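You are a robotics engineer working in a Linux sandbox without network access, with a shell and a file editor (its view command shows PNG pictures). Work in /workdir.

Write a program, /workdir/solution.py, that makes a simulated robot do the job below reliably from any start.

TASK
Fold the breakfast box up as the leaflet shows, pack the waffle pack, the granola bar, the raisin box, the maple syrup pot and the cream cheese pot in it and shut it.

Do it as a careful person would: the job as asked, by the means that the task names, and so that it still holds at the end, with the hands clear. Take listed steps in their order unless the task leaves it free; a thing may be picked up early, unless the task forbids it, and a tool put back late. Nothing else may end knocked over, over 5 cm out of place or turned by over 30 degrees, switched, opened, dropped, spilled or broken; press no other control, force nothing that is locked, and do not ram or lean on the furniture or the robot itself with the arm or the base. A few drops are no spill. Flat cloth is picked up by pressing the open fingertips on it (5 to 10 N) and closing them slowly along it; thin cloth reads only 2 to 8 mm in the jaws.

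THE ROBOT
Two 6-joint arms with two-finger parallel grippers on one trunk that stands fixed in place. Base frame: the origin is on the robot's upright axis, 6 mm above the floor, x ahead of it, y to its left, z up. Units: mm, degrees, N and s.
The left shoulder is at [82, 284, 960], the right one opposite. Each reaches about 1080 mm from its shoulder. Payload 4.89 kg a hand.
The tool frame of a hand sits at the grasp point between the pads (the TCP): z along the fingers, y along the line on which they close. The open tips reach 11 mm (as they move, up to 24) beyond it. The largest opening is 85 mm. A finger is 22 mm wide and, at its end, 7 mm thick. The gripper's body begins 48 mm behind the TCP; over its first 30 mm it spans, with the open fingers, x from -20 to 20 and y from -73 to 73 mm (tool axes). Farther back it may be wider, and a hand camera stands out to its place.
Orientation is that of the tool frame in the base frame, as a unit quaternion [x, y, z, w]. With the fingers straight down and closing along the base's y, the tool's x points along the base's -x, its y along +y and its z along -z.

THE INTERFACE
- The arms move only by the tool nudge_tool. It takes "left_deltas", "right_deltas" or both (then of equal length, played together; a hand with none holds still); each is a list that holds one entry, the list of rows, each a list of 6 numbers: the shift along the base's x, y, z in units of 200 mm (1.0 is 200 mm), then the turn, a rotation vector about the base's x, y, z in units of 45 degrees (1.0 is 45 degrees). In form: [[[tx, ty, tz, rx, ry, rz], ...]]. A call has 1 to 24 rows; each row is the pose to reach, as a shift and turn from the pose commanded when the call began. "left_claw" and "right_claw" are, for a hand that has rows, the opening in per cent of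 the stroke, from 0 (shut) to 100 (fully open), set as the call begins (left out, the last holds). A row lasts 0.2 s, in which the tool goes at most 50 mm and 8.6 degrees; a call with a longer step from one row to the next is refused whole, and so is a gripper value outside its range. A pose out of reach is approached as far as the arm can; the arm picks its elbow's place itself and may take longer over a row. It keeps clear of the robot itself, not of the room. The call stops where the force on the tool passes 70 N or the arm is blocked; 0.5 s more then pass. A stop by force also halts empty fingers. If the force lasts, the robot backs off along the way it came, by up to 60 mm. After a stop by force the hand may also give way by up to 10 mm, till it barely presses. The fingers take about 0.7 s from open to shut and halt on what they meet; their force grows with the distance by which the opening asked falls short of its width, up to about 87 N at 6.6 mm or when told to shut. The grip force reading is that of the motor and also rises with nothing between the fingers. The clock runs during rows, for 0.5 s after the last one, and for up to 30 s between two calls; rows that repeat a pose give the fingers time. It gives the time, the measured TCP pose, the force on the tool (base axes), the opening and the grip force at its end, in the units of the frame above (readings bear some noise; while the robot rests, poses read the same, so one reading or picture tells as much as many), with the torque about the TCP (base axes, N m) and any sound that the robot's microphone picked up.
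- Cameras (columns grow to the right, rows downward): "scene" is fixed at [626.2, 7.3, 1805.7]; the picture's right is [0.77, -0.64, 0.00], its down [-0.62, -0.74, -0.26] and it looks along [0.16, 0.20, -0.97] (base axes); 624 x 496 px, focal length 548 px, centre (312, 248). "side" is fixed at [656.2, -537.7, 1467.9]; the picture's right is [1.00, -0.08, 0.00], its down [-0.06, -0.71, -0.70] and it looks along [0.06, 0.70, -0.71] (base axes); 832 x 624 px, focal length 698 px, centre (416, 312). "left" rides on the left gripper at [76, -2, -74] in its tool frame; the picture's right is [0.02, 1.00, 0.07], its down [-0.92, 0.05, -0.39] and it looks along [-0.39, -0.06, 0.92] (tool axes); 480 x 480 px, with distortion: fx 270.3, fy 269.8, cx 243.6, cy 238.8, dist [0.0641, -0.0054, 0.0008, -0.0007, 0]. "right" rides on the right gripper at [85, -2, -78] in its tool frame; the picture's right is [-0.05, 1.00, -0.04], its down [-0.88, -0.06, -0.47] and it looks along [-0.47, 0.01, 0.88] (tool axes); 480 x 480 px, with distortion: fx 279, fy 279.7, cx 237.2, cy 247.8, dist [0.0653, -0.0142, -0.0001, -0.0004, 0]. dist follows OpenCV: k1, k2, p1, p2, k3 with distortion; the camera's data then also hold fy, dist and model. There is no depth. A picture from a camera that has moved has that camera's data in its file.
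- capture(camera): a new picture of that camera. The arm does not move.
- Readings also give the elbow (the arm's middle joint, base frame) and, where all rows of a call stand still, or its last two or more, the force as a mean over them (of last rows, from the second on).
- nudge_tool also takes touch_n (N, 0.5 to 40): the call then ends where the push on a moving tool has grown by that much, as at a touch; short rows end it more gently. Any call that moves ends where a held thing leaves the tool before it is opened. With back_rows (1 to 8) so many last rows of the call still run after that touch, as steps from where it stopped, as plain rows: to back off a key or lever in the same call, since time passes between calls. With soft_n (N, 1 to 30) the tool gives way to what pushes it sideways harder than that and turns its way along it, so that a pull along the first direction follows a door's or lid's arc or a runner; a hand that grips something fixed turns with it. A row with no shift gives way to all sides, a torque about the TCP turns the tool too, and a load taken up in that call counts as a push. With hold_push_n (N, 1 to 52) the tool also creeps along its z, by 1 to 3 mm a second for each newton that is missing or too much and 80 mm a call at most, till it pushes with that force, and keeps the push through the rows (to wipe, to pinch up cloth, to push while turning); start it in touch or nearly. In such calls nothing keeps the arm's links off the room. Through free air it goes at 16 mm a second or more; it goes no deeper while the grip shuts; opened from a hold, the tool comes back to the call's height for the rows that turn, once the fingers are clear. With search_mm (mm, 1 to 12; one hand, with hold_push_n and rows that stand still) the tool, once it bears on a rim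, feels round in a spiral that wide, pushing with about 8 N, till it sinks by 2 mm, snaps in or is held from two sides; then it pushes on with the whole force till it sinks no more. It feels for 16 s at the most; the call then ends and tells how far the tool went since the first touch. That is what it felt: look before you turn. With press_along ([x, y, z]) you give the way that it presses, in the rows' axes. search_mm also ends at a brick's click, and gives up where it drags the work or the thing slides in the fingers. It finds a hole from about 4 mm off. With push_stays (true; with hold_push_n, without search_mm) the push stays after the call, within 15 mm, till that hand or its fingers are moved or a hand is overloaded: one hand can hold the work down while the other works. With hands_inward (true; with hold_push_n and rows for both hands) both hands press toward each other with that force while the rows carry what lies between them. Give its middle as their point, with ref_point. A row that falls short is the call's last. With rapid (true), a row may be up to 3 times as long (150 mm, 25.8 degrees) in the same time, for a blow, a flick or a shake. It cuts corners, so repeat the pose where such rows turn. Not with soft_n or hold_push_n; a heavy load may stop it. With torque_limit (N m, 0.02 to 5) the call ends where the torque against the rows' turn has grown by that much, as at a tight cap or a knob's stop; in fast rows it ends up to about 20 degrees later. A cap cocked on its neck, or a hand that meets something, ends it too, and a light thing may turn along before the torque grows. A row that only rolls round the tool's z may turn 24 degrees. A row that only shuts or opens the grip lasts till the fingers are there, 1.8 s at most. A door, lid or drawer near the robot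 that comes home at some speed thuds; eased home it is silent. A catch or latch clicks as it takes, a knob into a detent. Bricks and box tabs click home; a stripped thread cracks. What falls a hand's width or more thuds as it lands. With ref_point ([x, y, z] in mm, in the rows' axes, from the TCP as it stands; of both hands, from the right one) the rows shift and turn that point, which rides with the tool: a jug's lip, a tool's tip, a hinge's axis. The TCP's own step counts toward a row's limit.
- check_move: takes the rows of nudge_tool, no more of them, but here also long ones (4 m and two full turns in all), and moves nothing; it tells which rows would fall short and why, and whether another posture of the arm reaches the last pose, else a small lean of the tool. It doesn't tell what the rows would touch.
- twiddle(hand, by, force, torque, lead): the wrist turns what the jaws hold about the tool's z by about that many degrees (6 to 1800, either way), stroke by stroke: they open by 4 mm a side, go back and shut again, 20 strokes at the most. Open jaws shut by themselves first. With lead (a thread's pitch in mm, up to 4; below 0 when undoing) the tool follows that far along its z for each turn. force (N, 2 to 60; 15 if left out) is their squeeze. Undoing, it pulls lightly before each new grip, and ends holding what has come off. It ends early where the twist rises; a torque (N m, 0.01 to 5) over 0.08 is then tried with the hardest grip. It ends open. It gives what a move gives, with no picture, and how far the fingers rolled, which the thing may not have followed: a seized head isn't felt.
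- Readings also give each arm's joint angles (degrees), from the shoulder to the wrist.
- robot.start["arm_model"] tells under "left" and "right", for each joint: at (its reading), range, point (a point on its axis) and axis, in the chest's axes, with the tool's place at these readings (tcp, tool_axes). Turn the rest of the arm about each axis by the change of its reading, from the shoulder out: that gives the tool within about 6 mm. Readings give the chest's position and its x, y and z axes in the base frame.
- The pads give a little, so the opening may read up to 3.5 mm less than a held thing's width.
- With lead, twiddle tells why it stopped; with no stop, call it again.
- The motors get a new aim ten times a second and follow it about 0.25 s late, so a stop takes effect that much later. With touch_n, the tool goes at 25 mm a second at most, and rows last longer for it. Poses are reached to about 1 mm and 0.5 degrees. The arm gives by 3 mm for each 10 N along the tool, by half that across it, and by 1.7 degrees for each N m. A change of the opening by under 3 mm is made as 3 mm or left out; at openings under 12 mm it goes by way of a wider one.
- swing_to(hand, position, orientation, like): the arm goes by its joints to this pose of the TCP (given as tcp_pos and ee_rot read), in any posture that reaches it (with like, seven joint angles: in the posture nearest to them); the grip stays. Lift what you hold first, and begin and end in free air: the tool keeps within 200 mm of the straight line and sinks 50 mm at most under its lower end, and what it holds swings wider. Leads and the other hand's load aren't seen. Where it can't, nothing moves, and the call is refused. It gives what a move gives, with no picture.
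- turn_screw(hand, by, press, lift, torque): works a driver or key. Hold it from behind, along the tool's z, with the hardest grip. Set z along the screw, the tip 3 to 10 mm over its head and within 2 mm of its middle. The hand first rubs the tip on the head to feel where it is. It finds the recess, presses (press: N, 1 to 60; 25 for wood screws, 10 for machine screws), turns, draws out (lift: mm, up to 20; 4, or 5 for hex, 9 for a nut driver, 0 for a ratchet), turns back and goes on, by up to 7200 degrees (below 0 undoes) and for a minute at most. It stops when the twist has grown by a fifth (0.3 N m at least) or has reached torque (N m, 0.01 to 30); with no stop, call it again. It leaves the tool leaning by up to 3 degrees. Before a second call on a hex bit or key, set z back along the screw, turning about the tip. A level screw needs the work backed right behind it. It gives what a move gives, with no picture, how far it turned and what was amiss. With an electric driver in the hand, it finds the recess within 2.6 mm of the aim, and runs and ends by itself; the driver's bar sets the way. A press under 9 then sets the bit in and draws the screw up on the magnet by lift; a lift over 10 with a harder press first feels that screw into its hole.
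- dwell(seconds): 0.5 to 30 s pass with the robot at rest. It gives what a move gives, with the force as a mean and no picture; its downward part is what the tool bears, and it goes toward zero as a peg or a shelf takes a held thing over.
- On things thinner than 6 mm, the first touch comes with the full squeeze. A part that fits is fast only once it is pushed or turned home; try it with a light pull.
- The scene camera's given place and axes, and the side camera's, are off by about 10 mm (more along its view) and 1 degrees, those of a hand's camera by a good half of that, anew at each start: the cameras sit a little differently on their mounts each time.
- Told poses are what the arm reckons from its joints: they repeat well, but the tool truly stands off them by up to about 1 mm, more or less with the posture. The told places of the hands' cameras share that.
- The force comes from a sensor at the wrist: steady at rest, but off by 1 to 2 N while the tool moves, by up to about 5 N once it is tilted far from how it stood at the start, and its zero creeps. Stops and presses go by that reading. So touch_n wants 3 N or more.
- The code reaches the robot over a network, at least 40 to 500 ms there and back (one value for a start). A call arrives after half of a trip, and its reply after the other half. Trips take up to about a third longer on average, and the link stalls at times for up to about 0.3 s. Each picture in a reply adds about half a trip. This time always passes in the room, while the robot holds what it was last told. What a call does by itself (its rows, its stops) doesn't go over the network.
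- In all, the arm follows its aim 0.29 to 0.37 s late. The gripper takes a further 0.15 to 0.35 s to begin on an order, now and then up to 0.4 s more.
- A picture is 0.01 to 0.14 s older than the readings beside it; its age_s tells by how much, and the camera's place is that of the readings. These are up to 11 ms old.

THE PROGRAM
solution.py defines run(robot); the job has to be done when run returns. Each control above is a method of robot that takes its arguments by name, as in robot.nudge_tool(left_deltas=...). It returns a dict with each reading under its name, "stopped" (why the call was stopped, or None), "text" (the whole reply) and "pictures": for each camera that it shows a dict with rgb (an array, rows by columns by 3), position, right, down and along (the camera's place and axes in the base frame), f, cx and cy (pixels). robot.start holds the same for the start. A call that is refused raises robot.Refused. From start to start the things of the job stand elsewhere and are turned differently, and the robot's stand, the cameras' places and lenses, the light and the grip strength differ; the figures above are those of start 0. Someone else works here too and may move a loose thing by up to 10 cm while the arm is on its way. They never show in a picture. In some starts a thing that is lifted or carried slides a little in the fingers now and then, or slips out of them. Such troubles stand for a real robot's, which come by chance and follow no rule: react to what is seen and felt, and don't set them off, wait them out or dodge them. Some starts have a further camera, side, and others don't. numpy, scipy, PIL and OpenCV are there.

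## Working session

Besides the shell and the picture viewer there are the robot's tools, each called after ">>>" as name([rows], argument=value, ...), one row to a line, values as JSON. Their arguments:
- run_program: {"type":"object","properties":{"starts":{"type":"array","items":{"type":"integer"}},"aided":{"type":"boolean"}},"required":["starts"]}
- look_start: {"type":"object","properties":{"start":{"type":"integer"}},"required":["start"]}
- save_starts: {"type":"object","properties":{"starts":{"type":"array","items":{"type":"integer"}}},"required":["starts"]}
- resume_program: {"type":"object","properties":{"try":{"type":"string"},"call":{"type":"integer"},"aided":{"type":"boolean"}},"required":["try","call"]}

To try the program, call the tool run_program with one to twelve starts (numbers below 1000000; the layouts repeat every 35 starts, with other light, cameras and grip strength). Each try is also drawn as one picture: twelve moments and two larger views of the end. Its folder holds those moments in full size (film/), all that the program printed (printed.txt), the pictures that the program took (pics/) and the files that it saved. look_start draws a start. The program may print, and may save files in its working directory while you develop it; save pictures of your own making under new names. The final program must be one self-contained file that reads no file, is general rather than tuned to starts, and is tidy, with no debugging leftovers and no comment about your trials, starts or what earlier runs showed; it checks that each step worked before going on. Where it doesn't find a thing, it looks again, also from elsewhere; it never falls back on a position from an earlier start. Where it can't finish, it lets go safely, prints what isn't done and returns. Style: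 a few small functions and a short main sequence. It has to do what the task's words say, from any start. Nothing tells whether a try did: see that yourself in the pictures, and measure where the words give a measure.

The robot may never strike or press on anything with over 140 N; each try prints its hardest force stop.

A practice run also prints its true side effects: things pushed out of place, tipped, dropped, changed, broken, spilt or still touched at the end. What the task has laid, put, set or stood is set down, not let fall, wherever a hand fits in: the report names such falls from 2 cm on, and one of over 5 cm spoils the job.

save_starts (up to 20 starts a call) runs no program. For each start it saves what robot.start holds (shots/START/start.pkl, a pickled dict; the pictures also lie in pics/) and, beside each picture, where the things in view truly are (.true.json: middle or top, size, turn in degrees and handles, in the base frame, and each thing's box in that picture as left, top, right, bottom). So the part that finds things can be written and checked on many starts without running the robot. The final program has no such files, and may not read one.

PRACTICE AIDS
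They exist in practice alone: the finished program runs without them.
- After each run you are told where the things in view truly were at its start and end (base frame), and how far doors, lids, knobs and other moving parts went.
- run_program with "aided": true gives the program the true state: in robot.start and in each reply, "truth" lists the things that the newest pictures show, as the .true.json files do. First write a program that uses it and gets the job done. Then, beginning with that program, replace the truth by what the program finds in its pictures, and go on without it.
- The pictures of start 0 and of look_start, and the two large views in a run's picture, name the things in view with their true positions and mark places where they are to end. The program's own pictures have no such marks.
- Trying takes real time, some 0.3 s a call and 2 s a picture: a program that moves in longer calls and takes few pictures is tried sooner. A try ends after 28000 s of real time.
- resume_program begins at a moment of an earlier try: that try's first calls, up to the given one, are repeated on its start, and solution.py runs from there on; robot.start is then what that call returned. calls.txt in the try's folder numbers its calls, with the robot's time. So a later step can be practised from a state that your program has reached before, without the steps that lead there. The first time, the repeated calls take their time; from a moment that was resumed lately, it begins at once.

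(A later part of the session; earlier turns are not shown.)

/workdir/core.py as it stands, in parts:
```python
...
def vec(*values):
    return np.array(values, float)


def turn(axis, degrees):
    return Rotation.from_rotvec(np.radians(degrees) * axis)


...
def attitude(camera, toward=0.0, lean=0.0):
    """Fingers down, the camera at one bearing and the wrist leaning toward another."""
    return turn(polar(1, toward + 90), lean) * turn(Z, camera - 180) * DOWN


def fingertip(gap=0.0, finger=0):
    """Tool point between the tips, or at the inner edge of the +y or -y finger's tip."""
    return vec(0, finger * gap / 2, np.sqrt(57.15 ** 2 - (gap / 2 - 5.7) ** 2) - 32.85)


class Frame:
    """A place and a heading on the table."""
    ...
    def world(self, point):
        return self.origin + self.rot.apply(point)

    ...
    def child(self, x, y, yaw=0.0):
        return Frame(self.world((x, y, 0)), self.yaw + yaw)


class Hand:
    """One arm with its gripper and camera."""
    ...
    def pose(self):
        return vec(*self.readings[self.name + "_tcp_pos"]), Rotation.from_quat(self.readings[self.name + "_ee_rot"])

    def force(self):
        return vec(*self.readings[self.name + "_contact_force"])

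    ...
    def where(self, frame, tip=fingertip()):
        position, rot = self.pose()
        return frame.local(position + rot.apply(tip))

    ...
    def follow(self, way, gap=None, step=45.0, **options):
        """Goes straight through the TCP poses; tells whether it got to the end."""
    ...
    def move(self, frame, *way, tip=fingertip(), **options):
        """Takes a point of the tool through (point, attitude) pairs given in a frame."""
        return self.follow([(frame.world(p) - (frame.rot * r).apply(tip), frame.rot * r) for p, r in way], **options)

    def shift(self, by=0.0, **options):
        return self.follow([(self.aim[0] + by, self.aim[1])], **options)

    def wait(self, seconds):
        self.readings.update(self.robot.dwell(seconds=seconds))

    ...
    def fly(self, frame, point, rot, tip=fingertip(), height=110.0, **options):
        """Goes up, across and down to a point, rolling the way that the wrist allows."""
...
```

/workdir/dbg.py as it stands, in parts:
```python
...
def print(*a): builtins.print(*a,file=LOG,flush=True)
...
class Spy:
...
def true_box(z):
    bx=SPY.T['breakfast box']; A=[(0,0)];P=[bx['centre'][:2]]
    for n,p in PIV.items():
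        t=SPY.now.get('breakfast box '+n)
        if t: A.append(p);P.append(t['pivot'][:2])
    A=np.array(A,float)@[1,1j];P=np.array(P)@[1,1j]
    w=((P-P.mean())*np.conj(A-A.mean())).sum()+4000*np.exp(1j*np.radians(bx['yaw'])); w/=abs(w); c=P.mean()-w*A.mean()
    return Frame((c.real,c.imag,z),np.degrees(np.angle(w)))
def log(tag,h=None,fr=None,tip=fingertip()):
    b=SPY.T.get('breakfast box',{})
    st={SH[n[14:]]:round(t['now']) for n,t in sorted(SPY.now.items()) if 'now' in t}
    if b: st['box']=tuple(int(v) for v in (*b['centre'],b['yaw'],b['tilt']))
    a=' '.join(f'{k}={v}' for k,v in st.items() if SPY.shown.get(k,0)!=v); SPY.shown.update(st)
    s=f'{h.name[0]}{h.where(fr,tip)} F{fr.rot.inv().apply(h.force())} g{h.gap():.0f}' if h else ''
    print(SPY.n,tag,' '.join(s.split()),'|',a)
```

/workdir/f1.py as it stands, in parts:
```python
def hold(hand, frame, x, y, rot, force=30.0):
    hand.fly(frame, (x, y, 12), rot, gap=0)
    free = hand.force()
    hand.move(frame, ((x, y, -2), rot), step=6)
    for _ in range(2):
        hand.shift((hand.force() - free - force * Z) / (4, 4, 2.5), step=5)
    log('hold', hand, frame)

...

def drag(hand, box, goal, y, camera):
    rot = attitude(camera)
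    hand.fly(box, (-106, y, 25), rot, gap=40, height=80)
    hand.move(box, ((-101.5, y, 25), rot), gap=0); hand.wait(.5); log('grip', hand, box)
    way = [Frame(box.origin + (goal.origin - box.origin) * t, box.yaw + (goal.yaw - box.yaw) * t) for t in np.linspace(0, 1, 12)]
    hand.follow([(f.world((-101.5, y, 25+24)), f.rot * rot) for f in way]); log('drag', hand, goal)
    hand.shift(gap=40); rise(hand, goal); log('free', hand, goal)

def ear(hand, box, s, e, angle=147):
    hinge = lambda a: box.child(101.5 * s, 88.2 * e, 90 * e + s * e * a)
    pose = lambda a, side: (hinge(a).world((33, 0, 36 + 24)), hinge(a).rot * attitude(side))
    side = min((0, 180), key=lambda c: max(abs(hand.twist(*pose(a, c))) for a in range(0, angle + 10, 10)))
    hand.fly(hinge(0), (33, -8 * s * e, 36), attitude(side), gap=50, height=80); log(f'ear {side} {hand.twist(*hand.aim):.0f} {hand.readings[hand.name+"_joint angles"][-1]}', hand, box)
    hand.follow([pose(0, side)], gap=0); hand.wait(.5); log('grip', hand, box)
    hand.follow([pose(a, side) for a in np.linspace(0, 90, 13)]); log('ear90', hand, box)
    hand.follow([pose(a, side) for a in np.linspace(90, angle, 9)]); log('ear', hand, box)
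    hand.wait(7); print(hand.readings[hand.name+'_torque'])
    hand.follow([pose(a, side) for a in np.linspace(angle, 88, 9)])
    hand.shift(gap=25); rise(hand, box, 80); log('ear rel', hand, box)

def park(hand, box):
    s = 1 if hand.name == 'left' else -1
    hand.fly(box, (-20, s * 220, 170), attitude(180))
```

>>> run_program(starts=[35,2,14,33], aided=true)

```text
start 35: the program ran to its end; ended at 57 s after 30 calls; force stops 0; side effects: none; picture: runs/019_start35/film.png
truly, at the start (base frame, mm): breakfast box middle [710.0, 246.0, 736.0], turned 6.0 degrees; waffle pack middle [809.0, -193.0, 744.0], turned 14.0 degrees; breakfast box inside top [709.0, 248.0, 737.0], turned 6.0 degrees; granola bar middle [861.0, -39.0, 743.0], turned 70.0 degrees; raisin box middle [667.0, -111.0, 744.0], turned 52.0 degrees; maple syrup pot middle [768.0, -60.0, 743.0], turned -18.0 degrees; cream cheese pot middle [1035.0, 48.0, 743.0], turned -37.0 degrees; breakfast box left back ear middle [571.0, 351.0, 736.0], turned to 0.0 degrees (shut 90.0, open 0.0); breakfast box left side middle [582.0, 234.0, 736.0], turned to 0.0 degrees (shut 90.0, open 0.0); breakfast box back wall middle [698.0, 364.0, 736.0], turned to -0.0 degrees (shut 90.0, open 0.0); breakfast box left lid wing middle [570.0, 469.0, 736.0], turned to 0.0 degrees (shut 90.0, open 0.0); breakfast box left front ear middle [593.0, 117.0, 736.0], turned to -0.0 degrees (shut 90.0, open 0.0); breakfast box lid middle [687.0, 477.0, 736.0], turned to 0.0 degrees (shut 90.0, open 0.0); breakfast box front wall middle [721.0, 129.0, 736.0], turned to -0.0 degrees (shut 90.0, open 0.0); breakfast box wall top middle [724.0, 99.0, 736.0], turned to -0.0 degrees (shut 90.0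, open 0.0); breakfast box inner wall middle [727.0, 70.0, 736.0], turned to -0.0 degrees (shut 90.0, open 0.0)
truly, at the end (base frame, mm): breakfast box middle [709.0, 247.0, 736.0], turned 6.0 degrees; waffle pack middle [809.0, -193.0, 744.0], turned 14.0 degrees; breakfast box inside top [709.0, 249.0, 737.0], turned 6.0 degrees; granola bar middle [861.0, -39.0, 743.0], turned 70.0 degrees; raisin box middle [667.0, -111.0, 744.0], turned 52.0 degrees; maple syrup pot middle [768.0, -60.0, 743.0], turned -18.0 degrees; cream cheese pot middle [1035.0, 48.0, 743.0], turned -37.0 degrees; breakfast box left side middle [607.0, 236.0, 762.0], turned to 88.7 degrees (shut 90.0, open 0.0); breakfast box left front ear middle [610.0, 120.0, 762.0], turned to -17.5 degrees (shut 90.0, open 0.0); breakfast box front wall middle [721.0, 129.0, 736.0], turned to 0.0 degrees (shut 90.0, open 0.0); breakfast box wall top middle [724.0, 100.0, 736.0], turned to -0.0 degrees (shut 90.0, open 0.0); breakfast box inner wall middle [727.0, 70.0, 736.0], turned to -0.0 degrees (shut 90.0, open 0.0); breakfast box left back ear middle [586.0, 351.0, 762.0], turned to -17.4 degrees (shut 90.0, open 0.0); breakfast box lid middle [685.0, 477.0, 736.0], turned to 0.0 degrees (shut 90.0, open 0.0); breakfast box back wall middle [697.0, 365.0, 736.0], turned to -0.0 degrees (shut 90.0, open 0.0); breakfast box left lid wing middle [567.0, 468.0, 736.0], turned to -0.0 degrees (shut 90.0, open 0.0)
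truly, parts that move: breakfast box left back ear turns from 90 (shut) to 0 (open) degrees: 0 at the start, -17.4 to 0 on the way, -17.4 at the end; breakfast box left side turns from 90 (shut) to 0 (open) degrees: 0 at the start, 0 to 148.9 on the way, 88.7 at the end; breakfast box back wall turns from 90 (shut) to 0 (open) degrees: -0 at the start, -0 to -0 on the way, -0 at the end; breakfast box left lid wing turns from 90 (shut) to 0 (open) degrees: 0 at the start, 0 to 0 on the way, -0 at the end; breakfast box left front ear turns from 90 (shut) to 0 (open) degrees: -0 at the start, -37 to -0 on the way, -17.5 at the end; breakfast box lid turns from 90 (shut) to 0 (open) degrees: 0 at the start, 0 to 0 on the way, 0 at the end; breakfast box front wall turns from 90 (shut) to 0 (open) degrees: -0 at the start, -0 to -0 on the way, 0 at the end; breakfast box wall top turns from 90 (shut) to 0 (open) degrees: -0 at the start, -0 to -0 on the way, -0 at the end

start 2: the program ran to its end; ended at 56 s after 30 calls; force stops 0; side effects: none; picture: runs/019_start2/film.png
truly, at the start (base frame, mm): breakfast box middle [877.0, 189.0, 743.0], turned 23.0 degrees; waffle pack middle [850.0, -243.0, 752.0], turned -154.0 degrees; breakfast box inside top [877.0, 190.0, 744.0], turned 23.0 degrees; granola bar middle [907.0, -93.0, 751.0], turned -63.0 degrees; raisin box middle [965.0, -333.0, 750.0], turned 161.0 degrees; maple syrup pot middle [796.0, -161.0, 751.0], turned -8.0 degrees; cream cheese pot middle [767.0, -71.0, 751.0], turned 49.0 degrees; breakfast box left back ear middle [713.0, 246.0, 743.0], turned to 0.0 degrees (shut 90.0, open 0.0); breakfast box left side middle [760.0, 138.0, 743.0], turned to 0.0 degrees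 (shut 90.0, open 0.0); breakfast box left lid wing middle [676.0, 358.0, 743.0], turned to 0.0 degrees (shut 90.0, open 0.0); breakfast box left front ear middle [806.0, 30.0, 743.0], turned to -0.0 degrees (shut 90.0, open 0.0); breakfast box back wall middle [830.0, 297.0, 743.0], turned to -0.0 degrees (shut 90.0, open 0.0)
truly, at the end (base frame, mm): breakfast box middle [877.0, 189.0, 743.0], turned 24.0 degrees; waffle pack middle [850.0, -243.0, 752.0], turned -154.0 degrees; breakfast box inside top [877.0, 191.0, 744.0], turned 24.0 degrees; granola bar middle [907.0, -93.0, 751.0], turned -63.0 degrees; raisin box middle [965.0, -333.0, 750.0], turned 161.0 degrees; maple syrup pot middle [796.0, -161.0, 751.0], turned -8.0 degrees; cream cheese pot middle [767.0, -71.0, 751.0], turned 49.0 degrees; breakfast box left side middle [760.0, 138.0, 743.0], turned to 0.0 degrees (shut 90.0, open 0.0); breakfast box front wall middle [925.0, 81.0, 743.0], turned to 0.0 degrees (shut 90.0, open 0.0); breakfast box left front ear middle [808.0, 30.0, 743.0], turned to 0.0 degrees (shut 90.0, open 0.0); breakfast box wall top middle [937.0, 54.0, 743.0], turned to -0.0 degrees (shut 90.0, open 0.0); breakfast box inner wall middle [949.0, 27.0, 743.0], turned to -0.0 degrees (shut 90.0, open 0.0); breakfast box back wall middle [830.0, 298.0, 743.0], turned to -0.0 degrees (shut 90.0, open 0.0); breakfast box left back ear middle [713.0, 246.0, 743.0], turned to 0.0 degrees (shut 90.0, open 0.0); breakfast box lid middle [784.0, 401.0, 743.0], turned to 0.0 degrees (shut 90.0, open 0.0); breakfast box right side middle [995.0, 241.0, 743.0], turned to 0.0 degrees (shut 90.0, open 0.0)
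truly, parts that move: breakfast box left back ear turns from 90 (shut) to 0 (open) degrees: 0 at the start, 0 to 0 on the way, 0 at the end; breakfast box left side turns from 90 (shut) to 0 (open) degrees: 0 at the start, 0 to 6.7 on the way, 0 at the end; breakfast box left lid wing turns from 90 (shut) to 0 (open) degrees: 0 at the start, 0 to 0 on the way, 0 at the end; breakfast box left front ear turns from 90 (shut) to 0 (open) degrees: -0 at the start, -0 to -0 on the way, 0 at the end; breakfast box back wall turns from 90 (shut) to 0 (open) degrees: -0 at the start, -0 to -0 on the way, -0 at the end; breakfast box inner wall turns from 90 (shut) to 0 (open) degrees: -0 at the start, -0 to -0 on the way, -0 at the end; breakfast box wall top turns from 90 (shut) to 0 (open) degrees: -0 at the start, -0 to -0 on the way, -0 at the end; breakfast box front wall turns from 90 (shut) to 0 (open) degrees: -0 at the start, -0 to -0 on the way, 0 at the end

start 14: the program ran to its end; ended at 60 s after 29 calls; force stops 0; side effects: none; picture: runs/019_start14/film.png
truly, at the start (base frame, mm): breakfast box middle [757.0, 261.0, 733.0], turned 49.0 degrees; waffle pack middle [846.0, -2.0, 742.0], turned -116.0 degrees; breakfast box inside top [756.0, 263.0, 734.0], turned 49.0 degrees; granola bar middle [777.0, -216.0, 740.0], turned -14.0 degrees; raisin box middle [660.0, -10.0, 740.0], turned 155.0 degrees; maple syrup pot middle [856.0, -139.0, 740.0], turned 109.0 degrees; cream cheese pot middle [1013.0, 70.0, 740.0], turned -10.0 degrees; breakfast box left lid wing middle [503.0, 327.0, 733.0], turned to 0.0 degrees (shut 90.0, open 0.0); breakfast box lid middle [583.0, 413.0, 733.0], turned to -0.0 degrees (shut 90.0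, open 0.0); breakfast box left back ear middle [584.0, 242.0, 733.0], turned to 0.0 degrees (shut 90.0, open 0.0); breakfast box back wall middle [668.0, 339.0, 733.0], turned to -0.0 degrees (shut 90.0, open 0.0); breakfast box lid flap middle [501.0, 484.0, 733.0], turned to -0.0 degrees (shut 90.0, open 0.0); breakfast box right lid wing middle [657.0, 504.0, 733.0], turned to 0.0 degrees (shut 90.0, open 0.0); breakfast box left side middle [673.0, 165.0, 733.0], turned to 0.0 degrees (shut 90.0, open 0.0); breakfast box right back ear middle [752.0, 435.0, 733.0], turned to 0.0 degrees (shut 90.0, open 0.0); breakfast box right side middle [841.0, 358.0, 733.0], turned to 0.0 degrees (shut 90.0, open 0.0)
truly, at the end (base frame, mm): breakfast box middle [756.0, 262.0, 733.0], turned 49.0 degrees; waffle pack middle [846.0, -2.0, 742.0], turned -116.0 degrees; breakfast box inside top [755.0, 263.0, 735.0], turned 49.0 degrees; granola bar middle [777.0, -216.0, 740.0], turned -14.0 degrees; raisin box middle [660.0, -10.0, 740.0], turned 155.0 degrees; maple syrup pot middle [856.0, -139.0, 740.0], turned 109.0 degrees; cream cheese pot middle [1013.0, 70.0, 740.0], turned -10.0 degrees; breakfast box front wall middle [846.0, 185.0, 733.0], turned to 0.0 degrees (shut 90.0, open 0.0); breakfast box left side middle [673.0, 165.0, 739.0], turned to 12.6 degrees (shut 90.0, open 0.0); breakfast box wall top middle [869.0, 166.0, 733.0], turned to -0.0 degrees (shut 90.0, open 0.0); breakfast box left front ear middle [763.0, 89.0, 739.0], turned to 0.0 degrees (shut 90.0, open 0.0); breakfast box inner wall middle [891.0, 147.0, 733.0], turned to -0.0 degrees (shut 90.0, open 0.0); breakfast box back wall middle [666.0, 339.0, 733.0], turned to 0.0 degrees (shut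 90.0, open 0.0); breakfast box right side middle [839.0, 360.0, 733.0], turned to 0.0 degrees (shut 90.0, open 0.0); breakfast box right front ear middle [929.0, 283.0, 733.0], turned to 0.0 degrees (shut 90.0, open 0.0); breakfast box lid middle [580.0, 413.0, 733.0], turned to -0.0 degrees (shut 90.0, open 0.0)
truly, parts that move: breakfast box left lid wing turns from 90 (shut) to 0 (open) degrees: 0 at the start, 0 to 0 on the way, 0 at the end; breakfast box lid turns from 90 (shut) to 0 (open) degrees: -0 at the start, -0 to -0 on the way, -0 at the end; breakfast box left back ear turns from 90 (shut) to 0 (open) degrees: 0 at the start, 0 to 0 on the way, 0 at the end; breakfast box back wall turns from 90 (shut) to 0 (open) degrees: -0 at the start, -0 to -0 on the way, 0 at the end; breakfast box lid flap turns from 90 (shut) to 0 (open) degrees: -0 at the start, -0 to -0 on the way, -0 at the end; breakfast box right lid wing turns from 90 (shut) to 0 (open) degrees: 0 at the start, 0 to 0 on the way, 0 at the end; breakfast box left side turns from 90 (shut) to 0 (open) degrees: 0 at the start, 0 to 35.2 on the way, 12.6 at the end; breakfast box right back ear turns from 90 (shut) to 0 (open) degrees: 0 at the start, 0 to 0 on the way, 0 at the end

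start 33: the program ran to its end; ended at 56 s after 29 calls; force stops 0; side effects: none; picture: runs/019_start33/film.png
truly, at the start (base frame, mm): breakfast box middle [753.0, 340.0, 742.0], turned 23.0 degrees; waffle pack middle [673.0, -185.0, 750.0], turned -107.0 degrees; breakfast box inside top [752.0, 342.0, 744.0], turned 23.0 degrees; granola bar middle [873.0, -47.0, 750.0], turned -136.0 degrees; raisin box middle [766.0, -7.0, 750.0], turned -25.0 degrees; maple syrup pot middle [669.0, 46.0, 751.0], turned -84.0 degrees; cream cheese pot middle [855.0, -142.0, 751.0], turned 115.0 degrees; breakfast box left back ear middle [589.0, 399.0, 742.0], turned to 0.0 degrees (shut 90.0, open 0.0); breakfast box back wall middle [707.0, 450.0, 742.0], turned to -0.0 degrees (shut 90.0, open 0.0); breakfast box left lid wing middle [553.0, 511.0, 742.0], turned to 0.0 degrees (shut 90.0, open 0.0); breakfast box lid middle [663.0, 554.0, 742.0], turned to -0.0 degrees (shut 90.0, open 0.0); breakfast box left side middle [634.0, 291.0, 742.0], turned to 0.0 degrees (shut 90.0, open 0.0); breakfast box right back ear middle [825.0, 498.0, 742.0], turned to 0.0 degrees (shut 90.0, open 0.0); breakfast box lid flap middle [621.0, 654.0, 742.0], turned to 0.0 degrees (shut 90.0, open 0.0); breakfast box right lid wing middle [770.0, 602.0, 742.0], turned to 0.0 degrees (shut 90.0, open 0.0); breakfast box right side middle [871.0, 390.0, 742.0], turned to 0.0 degrees (shut 90.0, open 0.0)
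truly, at the end (base frame, mm): breakfast box middle [753.0, 341.0, 743.0], turned 23.0 degrees; waffle pack middle [673.0, -185.0, 750.0], turned -107.0 degrees; breakfast box inside top [752.0, 343.0, 744.0], turned 23.0 degrees; granola bar middle [873.0, -47.0, 750.0], turned -136.0 degrees; raisin box middle [766.0, -7.0, 750.0], turned -25.0 degrees; maple syrup pot middle [669.0, 46.0, 751.0], turned -84.0 degrees; cream cheese pot middle [855.0, -142.0, 751.0], turned 115.0 degrees; breakfast box left side middle [635.0, 291.0, 743.0], turned to 0.0 degrees (shut 90.0, open 0.0); breakfast box front wall middle [799.0, 232.0, 743.0], turned to 0.0 degrees (shut 90.0, open 0.0); breakfast box left front ear middle [681.0, 183.0, 743.0], turned to 0.0 degrees (shut 90.0, open 0.0); breakfast box wall top middle [811.0, 205.0, 743.0], turned to -0.0 degrees (shut 90.0, open 0.0); breakfast box inner wall middle [822.0, 178.0, 743.0], turned to -0.0 degrees (shut 90.0, open 0.0); breakfast box back wall middle [706.0, 450.0, 743.0], turned to 0.0 degrees (shut 90.0, open 0.0); breakfast box left back ear middle [589.0, 399.0, 743.0], turned to 0.0 degrees (shut 90.0, open 0.0); breakfast box lid middle [662.0, 554.0, 742.0], turned to -0.0 degrees (shut 90.0, open 0.0); breakfast box right side middle [871.0, 391.0, 743.0], turned to 0.0 degrees (shut 90.0, open 0.0)
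truly, parts that move: breakfast box left back ear turns from 90 (shut) to 0 (open) degrees: 0 at the start, 0 to 0 on the way, 0 at the end; breakfast box back wall turns from 90 (shut) to 0 (open) degrees: -0 at the start, -0 to -0 on the way, 0 at the end; breakfast box left lid wing turns from 90 (shut) to 0 (open) degrees: 0 at the start, 0 to 0 on the way, 0 at the end; breakfast box lid turns from 90 (shut) to 0 (open) degrees: -0 at the start, -0 to -0 on the way, -0 at the end; breakfast box left side turns from 90 (shut) to 0 (open) degrees: 0 at the start, 0 to 14.1 on the way, 0 at the end; breakfast box right back ear turns from 90 (shut) to 0 (open) degrees: 0 at the start, 0 to 0 on the way, 0 at the end; breakfast box lid flap turns from 90 (shut) to 0 (open) degrees: 0 at the start, 0 to 0 on the way, 0 at the end; breakfast box right lid wing turns from 90 (shut) to 0 (open) degrees: 0 at the start, 0 to 0 on the way, 0 at the end
```

```bash
cd /workdir && for d in $(ls -d runs/*|tail -4); do echo $d; cat $d/log.txt; done
```

```text
runs/019_start14
   ! 1 right hand out of reach, approached as far as the arm can: row 11 (row 11: joint 3 at its end (1 is at the shoulder); short by 28.0 mm and 3.0 degrees)
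5 hold l[55.5 -0.1 3.1] F[-3.4 1.3 29.7] g0 | box=(758, 261, 733, 49, 0)
731.5 3.114683634449534
7 down r[60.1 0.2 -0.1] F[ 1.8 -0.2 3.4] g85 | 
11 push r[50.9 0.6 0.1] F[9.7 1.2 6.1] g85 | box=(758, 262, 733, 49, 0)
12 arc r[50. 1. 6.3] F[ 8. 2.4 -1.4] g85 | LS=7 box=(759, 263, 733, 49, 0)
13 arc r[48.4 0.9 13.5] F[ 8. 3.3 -2.7] g85 | LS=15
14 arc r[44.8 0.9 22.8] F[ 7.3 2.6 -1.8] g85 | LS=25
15 arc r[39.8 0.7 30.8] F[ 8.2 2.3 -0.6] g85 | LS=35
16 off r[62.7 -0.2 1.8] F[-0.7 -0.6 0.5] g85 | LS=13 box=(760, 264, 733, 49, 0)
   ! 17 right hand out of reach, approached as far as the arm can: row 18 (row 18: joint 3 at its end (1 is at the shoulder); short by 6.0 mm and 0.0 degrees)
   ! 18 right hand out of reach, approached as far as the arm can: row 1 (row 1: joint 3 at its end (1 is at the shoulder); short by 35.0 mm and 0.0 degrees)
19 dwell r[-16.3 -0.4 37.7] F[ 0.5 -0.2 0.5] g85 | box=(760, 263, 733, 49, 0)
   ! 20 right hand out of reach, approached as far as the arm can: row 1 (row 1: joint 3 at its end (1 is at the shoulder); short by 32.0 mm and 0.0 degrees)
21 dwell r[-17.3 -0.6 34.5] F[-0.2 -0.3 0.4] g85 | 
   ! 22 right hand out of reach, approached as far as the arm can: row 1 (row 1: joint 3 at its end (1 is at the shoulder); short by 30.0 mm and 1.0 degrees)
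23 dwell r[-18. -0.5 33.4] F[ 0.3 -0.2 0.4] g85 | 
   ! 24 right hand out of reach, approached as far as the arm can: row 1 (row 1: joint 3 at its end (1 is at the shoulder); short by 29.0 mm and 1.0 degrees)
25 dwell r[-18.9 -0.8 31.8] F[ 0.6 -0.1 0.5] g85 | 
   ! 26 right hand out of reach, approached as far as the arm can: row 1 (row 1: joint 3 at its end (1 is at the shoulder); short by 27.0 mm and 1.0 degrees)
27 dwell r[-19.5 -1.3 29.6] F[ 0.3 -0.3 0.3] g85 | 
   ! 28 right hand out of reach, approached as far as the arm can: row 1 (row 1: joint 3 at its end (1 is at the shoulder); short by 8.0 mm and 1.0 degrees)
28 rel r[-18.8 0.1 36.6] F[ 0.1 -0.3 -0.4] g85 | box=(759, 263, 733, 49, 0)
runs/019_start2
   ! 1 right hand out of reach, approached as far as the arm can: row 12 (row 12: joint 3 at its end (1 is at the shoulder); short by 42.0 mm and 2.0 degrees)
5 hold l[55.5 0.4 2.5] F[-2.1 0.6 27.2] g0 | box=(878, 189, 743, 23, 0)
741.5 2.4893067414114967
7 down r[60.1 0.4 0.7] F[-0.6 0.3 2.5] g85 | 
12 push r[51.7 0.3 0.5] F[8.3 0.9 5. ] g86 | 
13 arc r[50.3 0.8 6.9] F[ 6.7 1.1 -1.8] g85 | LS=7 box=(879, 189, 743, 24, 0)
14 arc r[46.1 0.5 16.8] F[ 0.3 0.5 -0.1] g85 | LS=0 box=(880, 190, 743, 24, 0)
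   ! 15 right hand out of reach, approached as far as the arm can: row 3 (row 3: joint 3 at its end (1 is at the shoulder); short by 3.0 mm and 1.0 degrees)
15 arc r[46.5 0.9 20.7] F[-0.2 0.4 -0.5] g85 | 
   ! 16 right hand out of reach, approached as far as the arm can: row 1 (row 1: joint 3 at its end (1 is at the shoulder); short by 7.0 mm and 2.0 degrees)
16 arc r[46.4 0.9 20.7] F[-0.2 0.5 -0.5] g85 | 
17 off r[63. -0.2 1.7] F[-0.1 -0.1 3.3] g85 | 
   ! 18 right hand out of reach, approached as far as the arm can: row 14 (row 14: joint 3 at its end (1 is at the shoulder); short by 5.0 mm and 1.0 degrees)
   ! 19 right hand out of reach, approached as far as the arm can: row 1 (row 1: joint 3 at its end (1 is at the shoulder); short by 26.0 mm and 1.0 degrees)
20 dwell r[ 3.5 0.6 41.7] F[-0.2 0.4 0.1] g85 | 
   ! 21 right hand out of reach, approached as far as the arm can: row 1 (row 1: joint 3 at its end (1 is at the shoulder); short by 26.0 mm and 1.0 degrees)
22 dwell r[ 2.9 1.1 39.7] F[-0.1 0.3 0.4] g85 | 
   ! 23 right hand out of reach, approached as far as the arm can: row 1 (row 1: joint 3 at its end (1 is at the shoulder); short by 25.0 mm and 2.0 degrees)
24 dwell r[ 2.4 1.5 38.6] F[0.1 0.3 0.4] g85 | 
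   ! 25 right hand out of reach, approached as far as the arm can: row 1 (row 1: joint 3 at its end (1 is at the shoulder); short by 25.0 mm and 2.0 degrees)
26 dwell r[ 1.9 1.4 37.4] F[0.2 0.7 0.1] g85 | 
   ! 27 right hand out of reach, approached as far as the arm can: row 1 (row 1: joint 3 at its end (1 is at the shoulder); short by 24.0 mm and 2.0 degrees)
28 dwell r[ 1.7 1.7 36.1] F[-0.2 0.6 0. ] g85 | 
   ! 29 right hand out of reach, approached as far as the arm can: row 1 (row 1: joint 3 at its end (1 is at the shoulder); short by 25.0 mm and 3.0 degrees)
29 rel r[ 1.7 1.7 36.1] F[-0.3 0.8 0. ] g85 | 
runs/019_start33
   ! 1 right hand out of reach, approached as far as the arm can: row 10 (row 10: joint 3 at its end (1 is at the shoulder); short by 13.0 mm and 1.0 degrees)
5 hold l[55.1 -0. 3.5] F[-1.1 0.5 28.2] g0 | box=(753, 340, 742, 23, 0)
740.5 3.476702983876862
7 down r[60.3 0.1 0. ] F[0.8 1.2 3.4] g85 | 
11 push r[52.1 0.2 0.2] F[10.4 1.5 5.9] g86 | box=(753, 341, 742, 23, 0)
12 arc r[51. 0.2 5.9] F[ 7.4 1.4 -1.5] g85 | LS=6 box=(754, 341, 742, 23, 0)
13 arc r[48.1 0.5 13.2] F[ 8.6 1.4 -2.2] g85 | LS=14 box=(755, 342, 742, 23, 0)
   ! 14 right hand out of reach, approached as far as the arm can: row 2 (row 2: joint 3 at its end (1 is at the shoulder); short by 4.0 mm and 1.0 degrees)
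14 arc r[46.9 1.2 17.3] F[0.4 0.4 0.1] g85 | LS=0
   ! 15 right hand out of reach, approached as far as the arm can: row 1 (row 1: joint 3 at its end (1 is at the shoulder); short by 8.0 mm and 3.0 degrees)
15 arc r[48.8 1.4 19.7] F[0.4 0.1 0.1] g85 | 
16 off r[62.9 0.6 1.4] F[-0.3 0.6 0.9] g85 | 
   ! 17 right hand out of reach, approached as far as the arm can: row 14 (row 14: joint 3 at its end (1 is at the shoulder); short by 7.0 mm and 2.0 degrees)
   ! 18 right hand out of reach, approached as far as the arm can: row 1 (row 1: joint 3 at its end (1 is at the shoulder); short by 27.0 mm and 2.0 degrees)
19 dwell r[ 4.5 0.9 41.2] F[-0. 0.2 0.3] g85 | 
   ! 20 right hand out of reach, approached as far as the arm can: row 1 (row 1: joint 3 at its end (1 is at the shoulder); short by 26.0 mm and 2.0 degrees)
21 dwell r[ 3.7 1.4 39.7] F[-0. 0.7 0.2] g85 | 
   ! 22 right hand out of reach, approached as far as the arm can: row 1 (row 1: joint 3 at its end (1 is at the shoulder); short by 26.0 mm and 2.0 degrees)
23 dwell r[ 3. 2.1 38. ] F[0.4 0.4 0.1] g85 | 
   ! 24 right hand out of reach, approached as far as the arm can: row 1 (row 1: joint 3 at its end (1 is at the shoulder); short by 25.0 mm and 2.0 degrees)
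25 dwell r[ 2.9 2.7 37.4] F[0.4 0. 0.5] g85 | 
   ! 26 right hand out of reach, approached as far as the arm can: row 1 (row 1: joint 3 at its end (1 is at the shoulder); short by 25.0 mm and 2.0 degrees)
27 dwell r[ 2. 2.9 35.8] F[ 0.3 -0.1 0.1] g85 | box=(755, 341, 742, 23, 0)
   ! 28 right hand out of reach, approached as far as the arm can: row 1 (row 1: joint 3 at its end (1 is at the shoulder); short by 26.0 mm and 4.0 degrees)
28 rel r[ 2. 2.9 35.8] F[ 0.2 -0.1 0.4] g85 | 
runs/019_start35
5 hold l[56. -0.2 2.9] F[-2.2 0.1 29. ] g0 | box=(710, 246, 736, 6, 0)
734.5 2.9421553056154153
7 down r[60.6 0.3 -0.6] F[-0.1 0.2 0.9] g85 | 
12 push r[50.3 -0. -0.2] F[9.3 1.1 2.5] g85 | box=(712, 247, 736, 6, 0)
13 arc r[49.3 0.4 7.5] F[ 7.8 0.6 -1.4] g85 | LS=8
14 arc r[47.7 0.2 13.7] F[ 8.3 1.5 -2.2] g85 | LS=15
15 arc r[44.6 0.1 23. ] F[ 6.9 0.1 -1.4] g85 | LS=26 box=(713, 247, 736, 6, 0)
16 arc r[40.1 -0.1 30.6] F[8.3 2. 0.8] g86 | LS=35
17 off r[63.1 -0. 1.5] F[ 0.5 -0. -0.3] g85 | LS=12 box=(712, 247, 736, 6, 0)
20 dwell r[-37.6 -0.3 25.3] F[ 4. 0.9 10.6] g86 | lfe=-26 LS=146 box=(713, 247, 736, 6, 0)
22 dwell r[-39. -0.4 24.8] F[ 4.8 0.2 11.8] g86 | lfe=-28 LS=147
24 dwell r[-38.5 -0.5 23.9] F[ 4.3 -0.2 11.3] g86 | lfe=-32 LS=148
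26 dwell r[-38.6 -0.4 23.5] F[ 4. -0.6 10.5] g86 | lfe=-35
28 dwell r[-38.6 -0.4 23.3] F[ 3.7 -0.6 10. ] g86 | lfe=-37 LS=149
29 rel r[24.9 0. 79.9] F[ 0.3 -0.2 0.4] g85 | lfe=-18 LS=89 box=(712, 247, 736, 6, 0)
```

```bash
cd /workdir
python3 - <<'E'
s=open('f1.py').read()
a=s.index("def drag(")
s='''def hold(hand, frame, x, y, rot, force=40.0):
    hand.fly(frame, (x, y, 12), rot, gap=0)
    free = hand.force()
    hand.move(frame, ((x, y, -2), rot), step=6)
    for share in (.6, 1, 1):
        hand.shift((hand.force() - free - share * force * Z) / (4, 4, 2.5), step=5)
    log('hold', hand, frame)

def release(hand):
    hand.follow([(hand.pose()[0] + Z, hand.aim[1])], step=4)

def rise(hand, frame, height=110):
    hand.shift((height - hand.where(frame)[2]) * Z)

def arc(radius, angle, behind=1.8):
    return vec(0, 0, 1.5) + turn(Y, -angle).apply((radius, 0, -behind))

def scoop(hand, crease, width, side, push=12):
    tip, rot = fingertip(85, side), attitude(90 * side, 0, 3)
    hand.fly(crease, (width + 7, 0, 8), rot, tip=tip, gap=85, height=80)
    free = hand.force()
    felt = lambda a: crease.rot.inv().apply(hand.force() - free) @ turn(Y, -a).apply(X)
    hand.move(crease, ((width + 7, 0, -1.5), rot), tip=tip); log('down', hand, crease, tip)
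    for radius in np.arange(width + 1, width - 14, -2.0):
        hand.move(crease, ((radius, 0, -1.5), rot), tip=tip, step=3)
        if felt(0) > 6: break
    radius += (felt(0) - push) / 4
    hand.move(crease, ((radius, 0, -1.5), rot), tip=tip); log('push', hand, crease, tip)
    for a in range(0, 36, 6):
        radius += np.clip((felt(a) - push) / 4, -1, 1)
        hand.move(crease, (arc(radius, a + 6), rot), tip=tip, step=2); log('arc', hand, crease, tip)
    hand.move(crease, ((width + 10, 0, 30), rot), tip=tip); log('off', hand, crease, tip)

def fold(hand, crease, width, side, angle):
    scoop(hand, crease, width, side)
    tip = fingertip(85, side)
    at = lambda a: (arc(width - np.interp(a, [5, 45, 70], [3, 7, 11]), a), attitude(90 * side, 0, np.interp(a, [50, 120], [15, 25])))
    hand.move(crease, ((width + 10, 0, 1), at(0)[1]), *[at(a) for a in np.linspace(1, angle, 20)], tip=tip)
    asked = angle
    for _ in range(4):
        x, _, z = hand.where(crease, tip)
        asked += angle - np.degrees(np.arctan2(z - 1.5, x))
        hand.move(crease, at(min(asked, angle + 16)), tip=tip)
        hand.wait(2); log('dwell', hand, crease, tip)
    hand.move(crease, *[at(a) for a in (angle, 120, 90, 65)], (at(65)[0] + 40 * Z, at(65)[1]), tip=tip); log('rel', hand, crease, tip)

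'''+s[a:]
s=s.replace("hand.fly(box, (-20, s * 220, 170), attitude(180))","hand.fly(Frame(box.origin), (-60, s * 230, 170), attitude(180))")
open('f1.py','w').write(s)
E
cat > f2.py <<'E'
def front(hand, box):
    crease = box.child(0, -91.5, -90)      # x outward, y = box x
    under = attitude(-90, -50, 45)
    spot = lambda a, r, n, y: arc(r, a, n) + y * Y
    hand.fly(crease, spot(0, 90, 25, -135), under, gap=0)
    hand.move(crease, *[(spot(a, 90, 25 - a * .25, -88), under) for a in np.linspace(0, 75, 12)]); log('75', hand, box)
    hand.move(crease, (spot(30, 100, 25, -88), under)); log('rel', hand, box)
    y=-25
    rot = lambda lean: attitude(-90, 0, lean)
    hand.move(crease, ((115, y, 45), rot(25))); log('behind', hand, box)
    hand.move(crease, *[(spot(a, 88, 6, y), rot(25 - (a-30) * .2)) for a in np.linspace(30, 90, 10)]); log('90', hand, box)
    top = lambda a, r, n: arc(r, a, n) + vec(-1, y, 53)
    for a0 in (90, 110, 130,150,170,190,210):
        hand.move(crease, *[(top(a, 35, np.interp(a, [90, 180], [6, 3])), rot(max(0,13 - (a - 90) / 7))) for a in np.linspace(a0 + 5, a0 + 20, 4)]); log(f'roll {a0+20}', hand, box)
    hand.robot.capture(camera='right')
    for a in (240,250,260,270):
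        hand.move(crease, (top(a, 35, 3+(a-230)*.25), rot(0)),step=3); log(f'roll {a}', hand, box)
    hand.robot.capture(camera='right')
E
cat > g1.py <<'E'
def run(robot):
    robot=Spy(robot); rd=dict(robot.start); L,R=Hand(robot,'left',rd),Hand(robot,'right',rd)
    z=734.1; box=true_box(z)
    hold(L,box,50,-15,attitude(180,90,25))
    fold(R,box.child(-101.5,-50,180),53,1,150)
    release(L); park(L,box)
    box=true_box(z); goal=Frame((640,246,z),3)
    drag(R,box,goal,-50,-90); box=true_box(z)
    hold(R,box,-25,0,attitude(180,-100,25))
    fold(L,box.child(101.5,30,0),53,1,150)
    box=true_box(z)
    ear(L,box,1,1); 
    ear(L,box,-1,1)
    release(R); park(R,box)
    hold(L,box,-10,25,attitude(180,100,25))
    box=true_box(z)
    ear(R,box,1,-1); 
    ear(R,box,-1,-1)
    park(R,box); release(L)
    hold(L,box,15,25,attitude(180,95,22))
    front(R,true_box(z))
E
sed -i "s/; log('ear90', hand, box)//; s/; print(hand.readings\[hand.name+'_torque'\])//; s/; log(f'ear {side}.*//" f1.py
cat core.py dbg.py f1.py f2.py g1.py > solution.py
```

```text
(no output)
```

>>> run_program(starts=[0], aided=true)

```text
start 0: the program ran to its end; ended at 283 s after 132 calls; force stops 0; side effects: bb box is still touched; bb box inner is still touched; picture: runs/020_start0/film.png
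truly, at the start (base frame, mm): breakfast box middle [710.0, 246.0, 736.0], turned 6.0 degrees; waffle pack middle [809.0, -193.0, 744.0], turned 14.0 degrees; breakfast box inside top [709.0, 248.0, 737.0], turned 6.0 degrees; granola bar middle [861.0, -39.0, 743.0], turned 70.0 degrees; raisin box middle [667.0, -111.0, 744.0], turned 52.0 degrees; maple syrup pot middle [768.0, -60.0, 743.0], turned -18.0 degrees; cream cheese pot middle [1035.0, 48.0, 743.0], turned -37.0 degrees; breakfast box back wall middle [698.0, 364.0, 736.0], turned to -0.0 degrees (shut 90.0, open 0.0); breakfast box lid middle [687.0, 477.0, 736.0], turned to 0.0 degrees (shut 90.0, open 0.0); breakfast box left back ear middle [571.0, 351.0, 736.0], turned to 0.0 degrees (shut 90.0, open 0.0); breakfast box left lid wing middle [570.0, 469.0, 736.0], turned to 0.0 degrees (shut 90.0, open 0.0); breakfast box right back ear middle [826.0, 376.0, 736.0], turned to 0.0 degrees (shut 90.0, open 0.0); breakfast box right lid wing middle [804.0, 491.0, 736.0], turned to 0.0 degrees (shut 90.0, open 0.0); breakfast box left side middle [582.0, 234.0, 736.0], turned to 0.0 degrees (shut 90.0, open 0.0); breakfast box lid flap middle [677.0, 585.0, 736.0], turned to 0.0 degrees (shut 90.0, open 0.0); breakfast box right side middle [837.0, 259.0, 736.0], turned to 0.0 degrees (shut 90.0, open 0.0)
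truly, at the end (base frame, mm): breakfast box middle [641.0, 246.0, 736.0], turned 3.0 degrees; waffle pack middle [809.0, -193.0, 744.0], turned 14.0 degrees; breakfast box inside top [641.0, 248.0, 737.0], turned 3.0 degrees; granola bar middle [861.0, -39.0, 743.0], turned 70.0 degrees; raisin box middle [667.0, -111.0, 744.0], turned 52.0 degrees; maple syrup pot middle [768.0, -60.0, 743.0], turned -18.0 degrees; cream cheese pot middle [1035.0, 48.0, 743.0], turned -37.0 degrees; breakfast box wall top middle [646.0, 157.0, 788.0], turned to 97.7 degrees (shut 90.0, open 0.0); breakfast box inner wall middle [645.0, 170.0, 764.0], turned to 61.9 degrees (shut 90.0, open 0.0); breakfast box front wall middle [646.0, 154.0, 762.0], turned to 88.8 degrees (shut 90.0, open 0.0); breakfast box left front ear middle [574.0, 154.0, 762.0], turned to 89.5 degrees (shut 90.0, open 0.0); breakfast box right back ear middle [708.0, 340.0, 762.0], turned to 86.9 degrees (shut 90.0, open 0.0); breakfast box back wall middle [634.0, 364.0, 736.0], turned to 0.0 degrees (shut 90.0, open 0.0); breakfast box right side middle [742.0, 252.0, 762.0], turned to 90.1 degrees (shut 90.0, open 0.0); breakfast box left back ear middle [564.0, 332.0, 762.0], turned to 87.0 degrees (shut 90.0, open 0.0); breakfast box right front ear middle [718.0, 162.0, 762.0], turned to 89.5 degrees (shut 90.0, open 0.0)
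truly, parts that move: breakfast box back wall turns from 90 (shut) to 0 (open) degrees: -0 at the start, -0 to 0.1 on the way, 0 at the end; breakfast box lid turns from 90 (shut) to 0 (open) degrees: 0 at the start, 0 to 0 on the way, -0 at the end; breakfast box left back ear turns from 90 (shut) to 0 (open) degrees: 0 at the start, -24.4 to 147.4 on the way, 87 at the end; breakfast box left lid wing turns from 90 (shut) to 0 (open) degrees: 0 at the start, 0 to 0 on the way, 0 at the end; breakfast box right back ear turns from 90 (shut) to 0 (open) degrees: 0 at the start, -41.3 to 147 on the way, 86.9 at the end; breakfast box right lid wing turns from 90 (shut) to 0 (open) degrees: 0 at the start, 0 to 0 on the way, 0 at the end; breakfast box left side turns from 90 (shut) to 0 (open) degrees: 0 at the start, 0 to 151.4 on the way, 90 at the end; breakfast box lid flap turns from 90 (shut) to 0 (open) degrees: 0 at the start, 0 to 0 on the way, 0 at the end
```

```bash
cd /workdir && ./lg; ./lp 2 2 1
```

```text
5 hold l[ 50. -14.9 3.2] F[-2.1 -0.4 37.4] g0 | box=(710, 246, 736, 6, 0)
7 down r[60. 0.1 -0.8] F[-0.8 -0. 0.3] g85 | 
11 push r[52.5 -0.1 -1.6] F[11.5 2.5 2.6] g86 | box=(710, 247, 736, 6, 0)
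12 arc r[52.2 -0.4 3.4] F[10.1 1.3 -1.5] g86 | LS=6
13 arc r[51.5 -0.4 8.1] F[ 9.1 0.7 -1.9] g85 | LS=11
14 arc r[50.3 -0.3 13.4] F[12.1 1.2 -2.2] g86 | LS=17 box=(710, 247, 736, 5, 0)
15 arc r[48.4 -0.4 18.7] F[11.5 1.7 -0.7] g86 | LS=23
16 arc r[46.2 -0.2 23.7] F[10.8 2.1 0. ] g86 | LS=29
17 arc r[42.9 -0.3 28.8] F[11.3 2.8 2.7] g86 | LS=36
18 off r[62.9 -0.2 30. ] F[-0.3 0.1 -0.2] g85 | LS=13
21 dwell r[-36.2 -0.3 23.1] F[7.2 0.5 9.7] g86 | lfe=-37 LS=149
23 dwell r[-36.9 -0.4 21.6] F[5.8 0.3 8.5] g86 | lfe=-46 LS=151
25 dwell r[-37.4 -0.4 21.9] F[ 4.8 -0.4 7.6] g86 | lfe=-47
27 dwell r[-37.5 -0.5 22.3] F[ 3.5 -0.4 6.4] g86 | 
28 rel r[19.7 -0.4 79.1] F[-0.6 -0.3 -0.2] g85 | lfe=-24 LS=90
33 grip r[-101.1 -49.8 24.7] F[ 0.2 -0.2 0.6] g3 | lbe=-24 box=(711, 247, 736, 6, 0)
34 drag r[-101.1 -49.7 24.7] F[ 0.7 -0.7 0.4] g3 | box=(641, 246, 736, 3, 0)
36 free r[-101.3 -49.6 110.4] F[ 0.9 -0.4 -0.4] g40 | box=(640, 246, 736, 3, 0)
41 hold r[-24.6 0.4 3.9] F[ 0.5 0.3 37. ] g0 | 
43 down l[59.5 -0.4 0.3] F[0.1 0.9 1.6] g85 | 
47 push l[52.2 -0.1 -0.1] F[11.1 -1.6 -0.1] g85 | 
48 arc l[51.3 0.3 5.6] F[10.6 -0.8 -1.2] g85 | RS=6
49 arc l[50.6 0.3 10.4] F[12.7 0.1 -1.4] g85 | RS=11
50 arc l[49.3 0.8 14.8] F[13.1 0.3 -1.4] g86 | RS=16
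51 arc l[47.4 0.9 20. ] F[ 9.9 1.6 -1.6] g85 | RS=22
52 arc l[45.1 0.7 24.3] F[11.2 0.1 0. ] g85 | RS=28
53 arc l[42. 0.8 29.3] F[11.2 0.5 1.2] g85 | RS=34
54 off l[62.3 -0.4 30. ] F[-0.3 -0.1 0. ] g85 | RS=11
57 dwell l[-34.7 -0.3 22.7] F[ 8.7 -0.4 9.1] g86 | rbe=-28 rfe=-28 RS=147
59 dwell l[-34.8 -0.4 21.9] F[8.5 1.5 9. ] g86 | rbe=-33 rfe=-33 RS=148 box=(639, 246, 736, 3, 0)
61 dwell l[-35.6 -0.2 20.6] F[ 7.5 -0.3 8. ] g86 | rbe=-40 rfe=-40 RS=150
63 dwell l[-35.7 -0.2 21.2] F[6.5 1.2 7.3] g86 | rbe=-41 rfe=-41 box=(639, 246, 736, 4, 0)
64 rel l[19.4 -0.1 79.2] F[-0.1 -0.1 -0.3] g85 | rbe=-20 rfe=-20 RS=89
67 grip l[101.3 121.3 35.5] F[2.1 1.9 0. ] g3 | rbe=0 RS=90 box=(639, 246, 736, 3, 0)
69 ear l[83.3 60.3 35.7] F[-0.1 0.8 -0.4] g3 | rbe=147
73 ear rel l[68.4 88.7 80. ] F[-0.1 0.2 -0.9] g25 | rbe=87 box=(640, 246, 736, 3, 0)
76 grip l[-101.4 120.8 36. ] F[ 0.5 -2.7 -0.1] g3 | lbe=0
78 ear l[-83.9 60.7 36.4] F[ 1.4 1.7 -0.2] g3 | lbe=147
82 ear rel l[-68.9 89.4 80.1] F[ 0.4 -0.5 -0.5] g25 | lbe=87
89 hold l[-9.1 25. 3.5] F[-3.4 0. 39.6] g0 | 
92 grip r[ 101.9 -121.3 36.2] F[ 1.4 -2.4 -0.3] g3 | rfe=0
94 ear r[ 83.5 -60. 36.5] F[0.8 2.9 0.2] g3 | rfe=147
98 ear rel r[ 68.4 -89.4 79.9] F[0.6 0.8 0.5] g25 | rfe=87
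101 grip r[-101.3 -121.1 35.9] F[ 0.6 -1.7 0.1] g3 | lfe=0 LS=89
103 ear r[-83. -60.2 36. ] F[0.7 1.3 0.1] g3 | lfe=147 LS=90
107 ear rel r[-68.5 -89.2 79.7] F[ 0.7 -0.1 0.4] g25 | lfe=87
114 hold l[15.5 25. 3.1] F[-4.1 -0.2 40.7] g0 | 
116 75 r[ -87.9 -121.5 87. ] F[ 1.4 -1.3 -1. ] g0 | FW=72 IW=6 lfe=88 LS=89 RS=89 WT=7 box=(641, 246, 736, 3, 0)
117 rel r[ -87. -190.5 29.5] F[0.6 0.5 0.1] g0 | FW=33 IW=1 lfe=87 WT=1
118 behind r[ -24.8 -206.1 44.3] F[1.2 0. 0.1] g0 | 
119 90 r[-24.6 -97.7 89.3] F[ 1.8 -1. -0.7] g0 | FW=89 IW=4 lfe=90 WT=5
120 roll 110 r[-24.5 -84.6 89.3] F[ 0.9 -3.6 -0.3] g0 | FW=90 IW=10 WT=13
121 roll 130 r[-24.6 -73.1 84.7] F[ 0.8 -4.9 1. ] g0 | IW=13 WT=27
122 roll 150 r[-24.5 -62.8 76.6] F[ 1.3 -3.5 3.1] g0 | WT=46
123 roll 170 r[-24.5 -56.8 65.4] F[ 0.3 -2.7 4.2] g0 | IW=12 WT=64
124 roll 190 r[-24.6 -54.7 53.9] F[ 1.1 -1.6 4.5] g0 | IW=11 WT=84
125 roll 210 r[-24.5 -56.6 44.1] F[0.3 2. 8.4] g0 | IW=17 LS=90 RS=90 WT=97
126 roll 230 r[-24.5 -61.9 35.9] F[ 0.2 5.5 10.3] g0 | IW=41 WT=98
128 roll 240 r[-24.6 -64.3 31.9] F[0.4 5.5 8. ] g0 | IW=56 rfe=90
129 roll 250 r[-24.7 -65.5 30.8] F[-0.3 9.4 10.8] g0 | IW=60
130 roll 260 r[-24.7 -66.4 30.9] F[-0.9 15.7 15.8] g0 | FW=89 IW=61
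131 roll 270 r[-24.3 -66.8 31. ] F[ 2.6 23.5 18.2] g0 | IW=62
```

View /workdir/v/a.png

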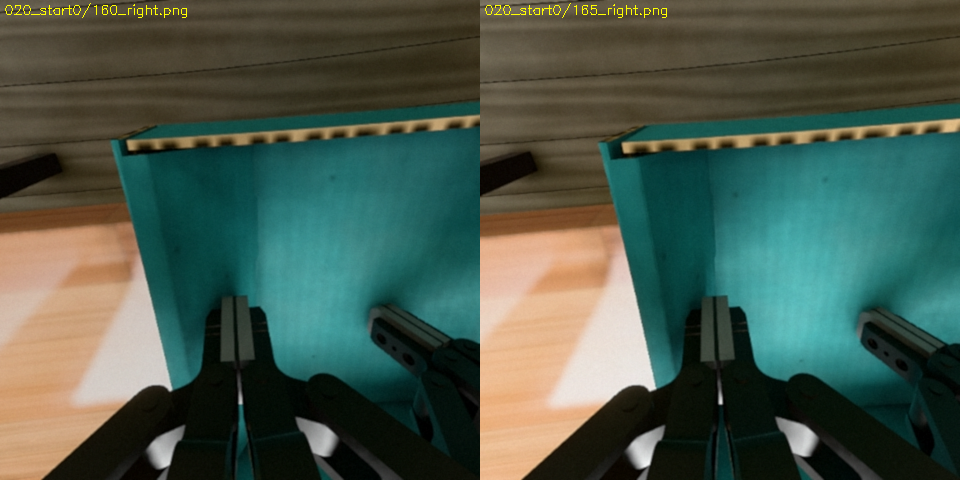

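```bash
cd /workdir && cat > g3.py <<'E'
def run(robot):
    robot=Spy(robot); rd=dict(robot.start); L,R=Hand(robot,'left',rd),Hand(robot,'right',rd)
    z=734.1; R.wait(7); box=true_box(z); hand=R; log('s',R,box)
    crease = box.child(-25, -91.5, -90)
    rot = lambda lean: attitude(-90, 0, lean)
    top = lambda a, r, n: arc(r, a, n) + vec(-1, 0, 53)
    R.aim=(crease.world(top(230,35,3))+24*Z,crease.rot*rot(0))
    hand.move(crease, *[(top(a, 35, 3), rot(0)) for a in (210,190,170)],((-25,0,100),rot(0))); log('rel',R,box)
    G=56; tip=fingertip(G)
    def on(a,u,r): return arc(r,a,-u), rot(90-a)
    hand.move(crease, on(60,18,75),tip=tip,gap=G); log('over',R,box,tip)
    hand.move(crease, on(60,18,52),tip=tip,step=6); log('on',R,box,tip)
    hand.move(crease, on(70,20,44),tip=tip,step=6); log('on',R,box,tip)
    hand.move(crease, on(90,25,40),tip=tip,step=6); log('up',R,box,tip)
    for g,r in ((46,32),(38,24),(30,18),(24,14),(18,14),(12,14),(6,14)):
        hand.move(crease, on(90,max(3.4,g/2-2.5),r),tip=fingertip(g),gap=g,step=3); log('pinch',R,box,fingertip(g)); print(rd['right_grip_force'],rd['right_finger_gap'])
    hand.wait(2); log('w',R,box)
    robot.capture(camera='right')
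    hand.shift(gap=30); log('open',R,box); rise(R,box); log('free',R,box)
    robot.capture(camera='left')
E
cat core.py dbg.py f1.py f2.py g3.py > solution.py
```

```text
(no output)
```

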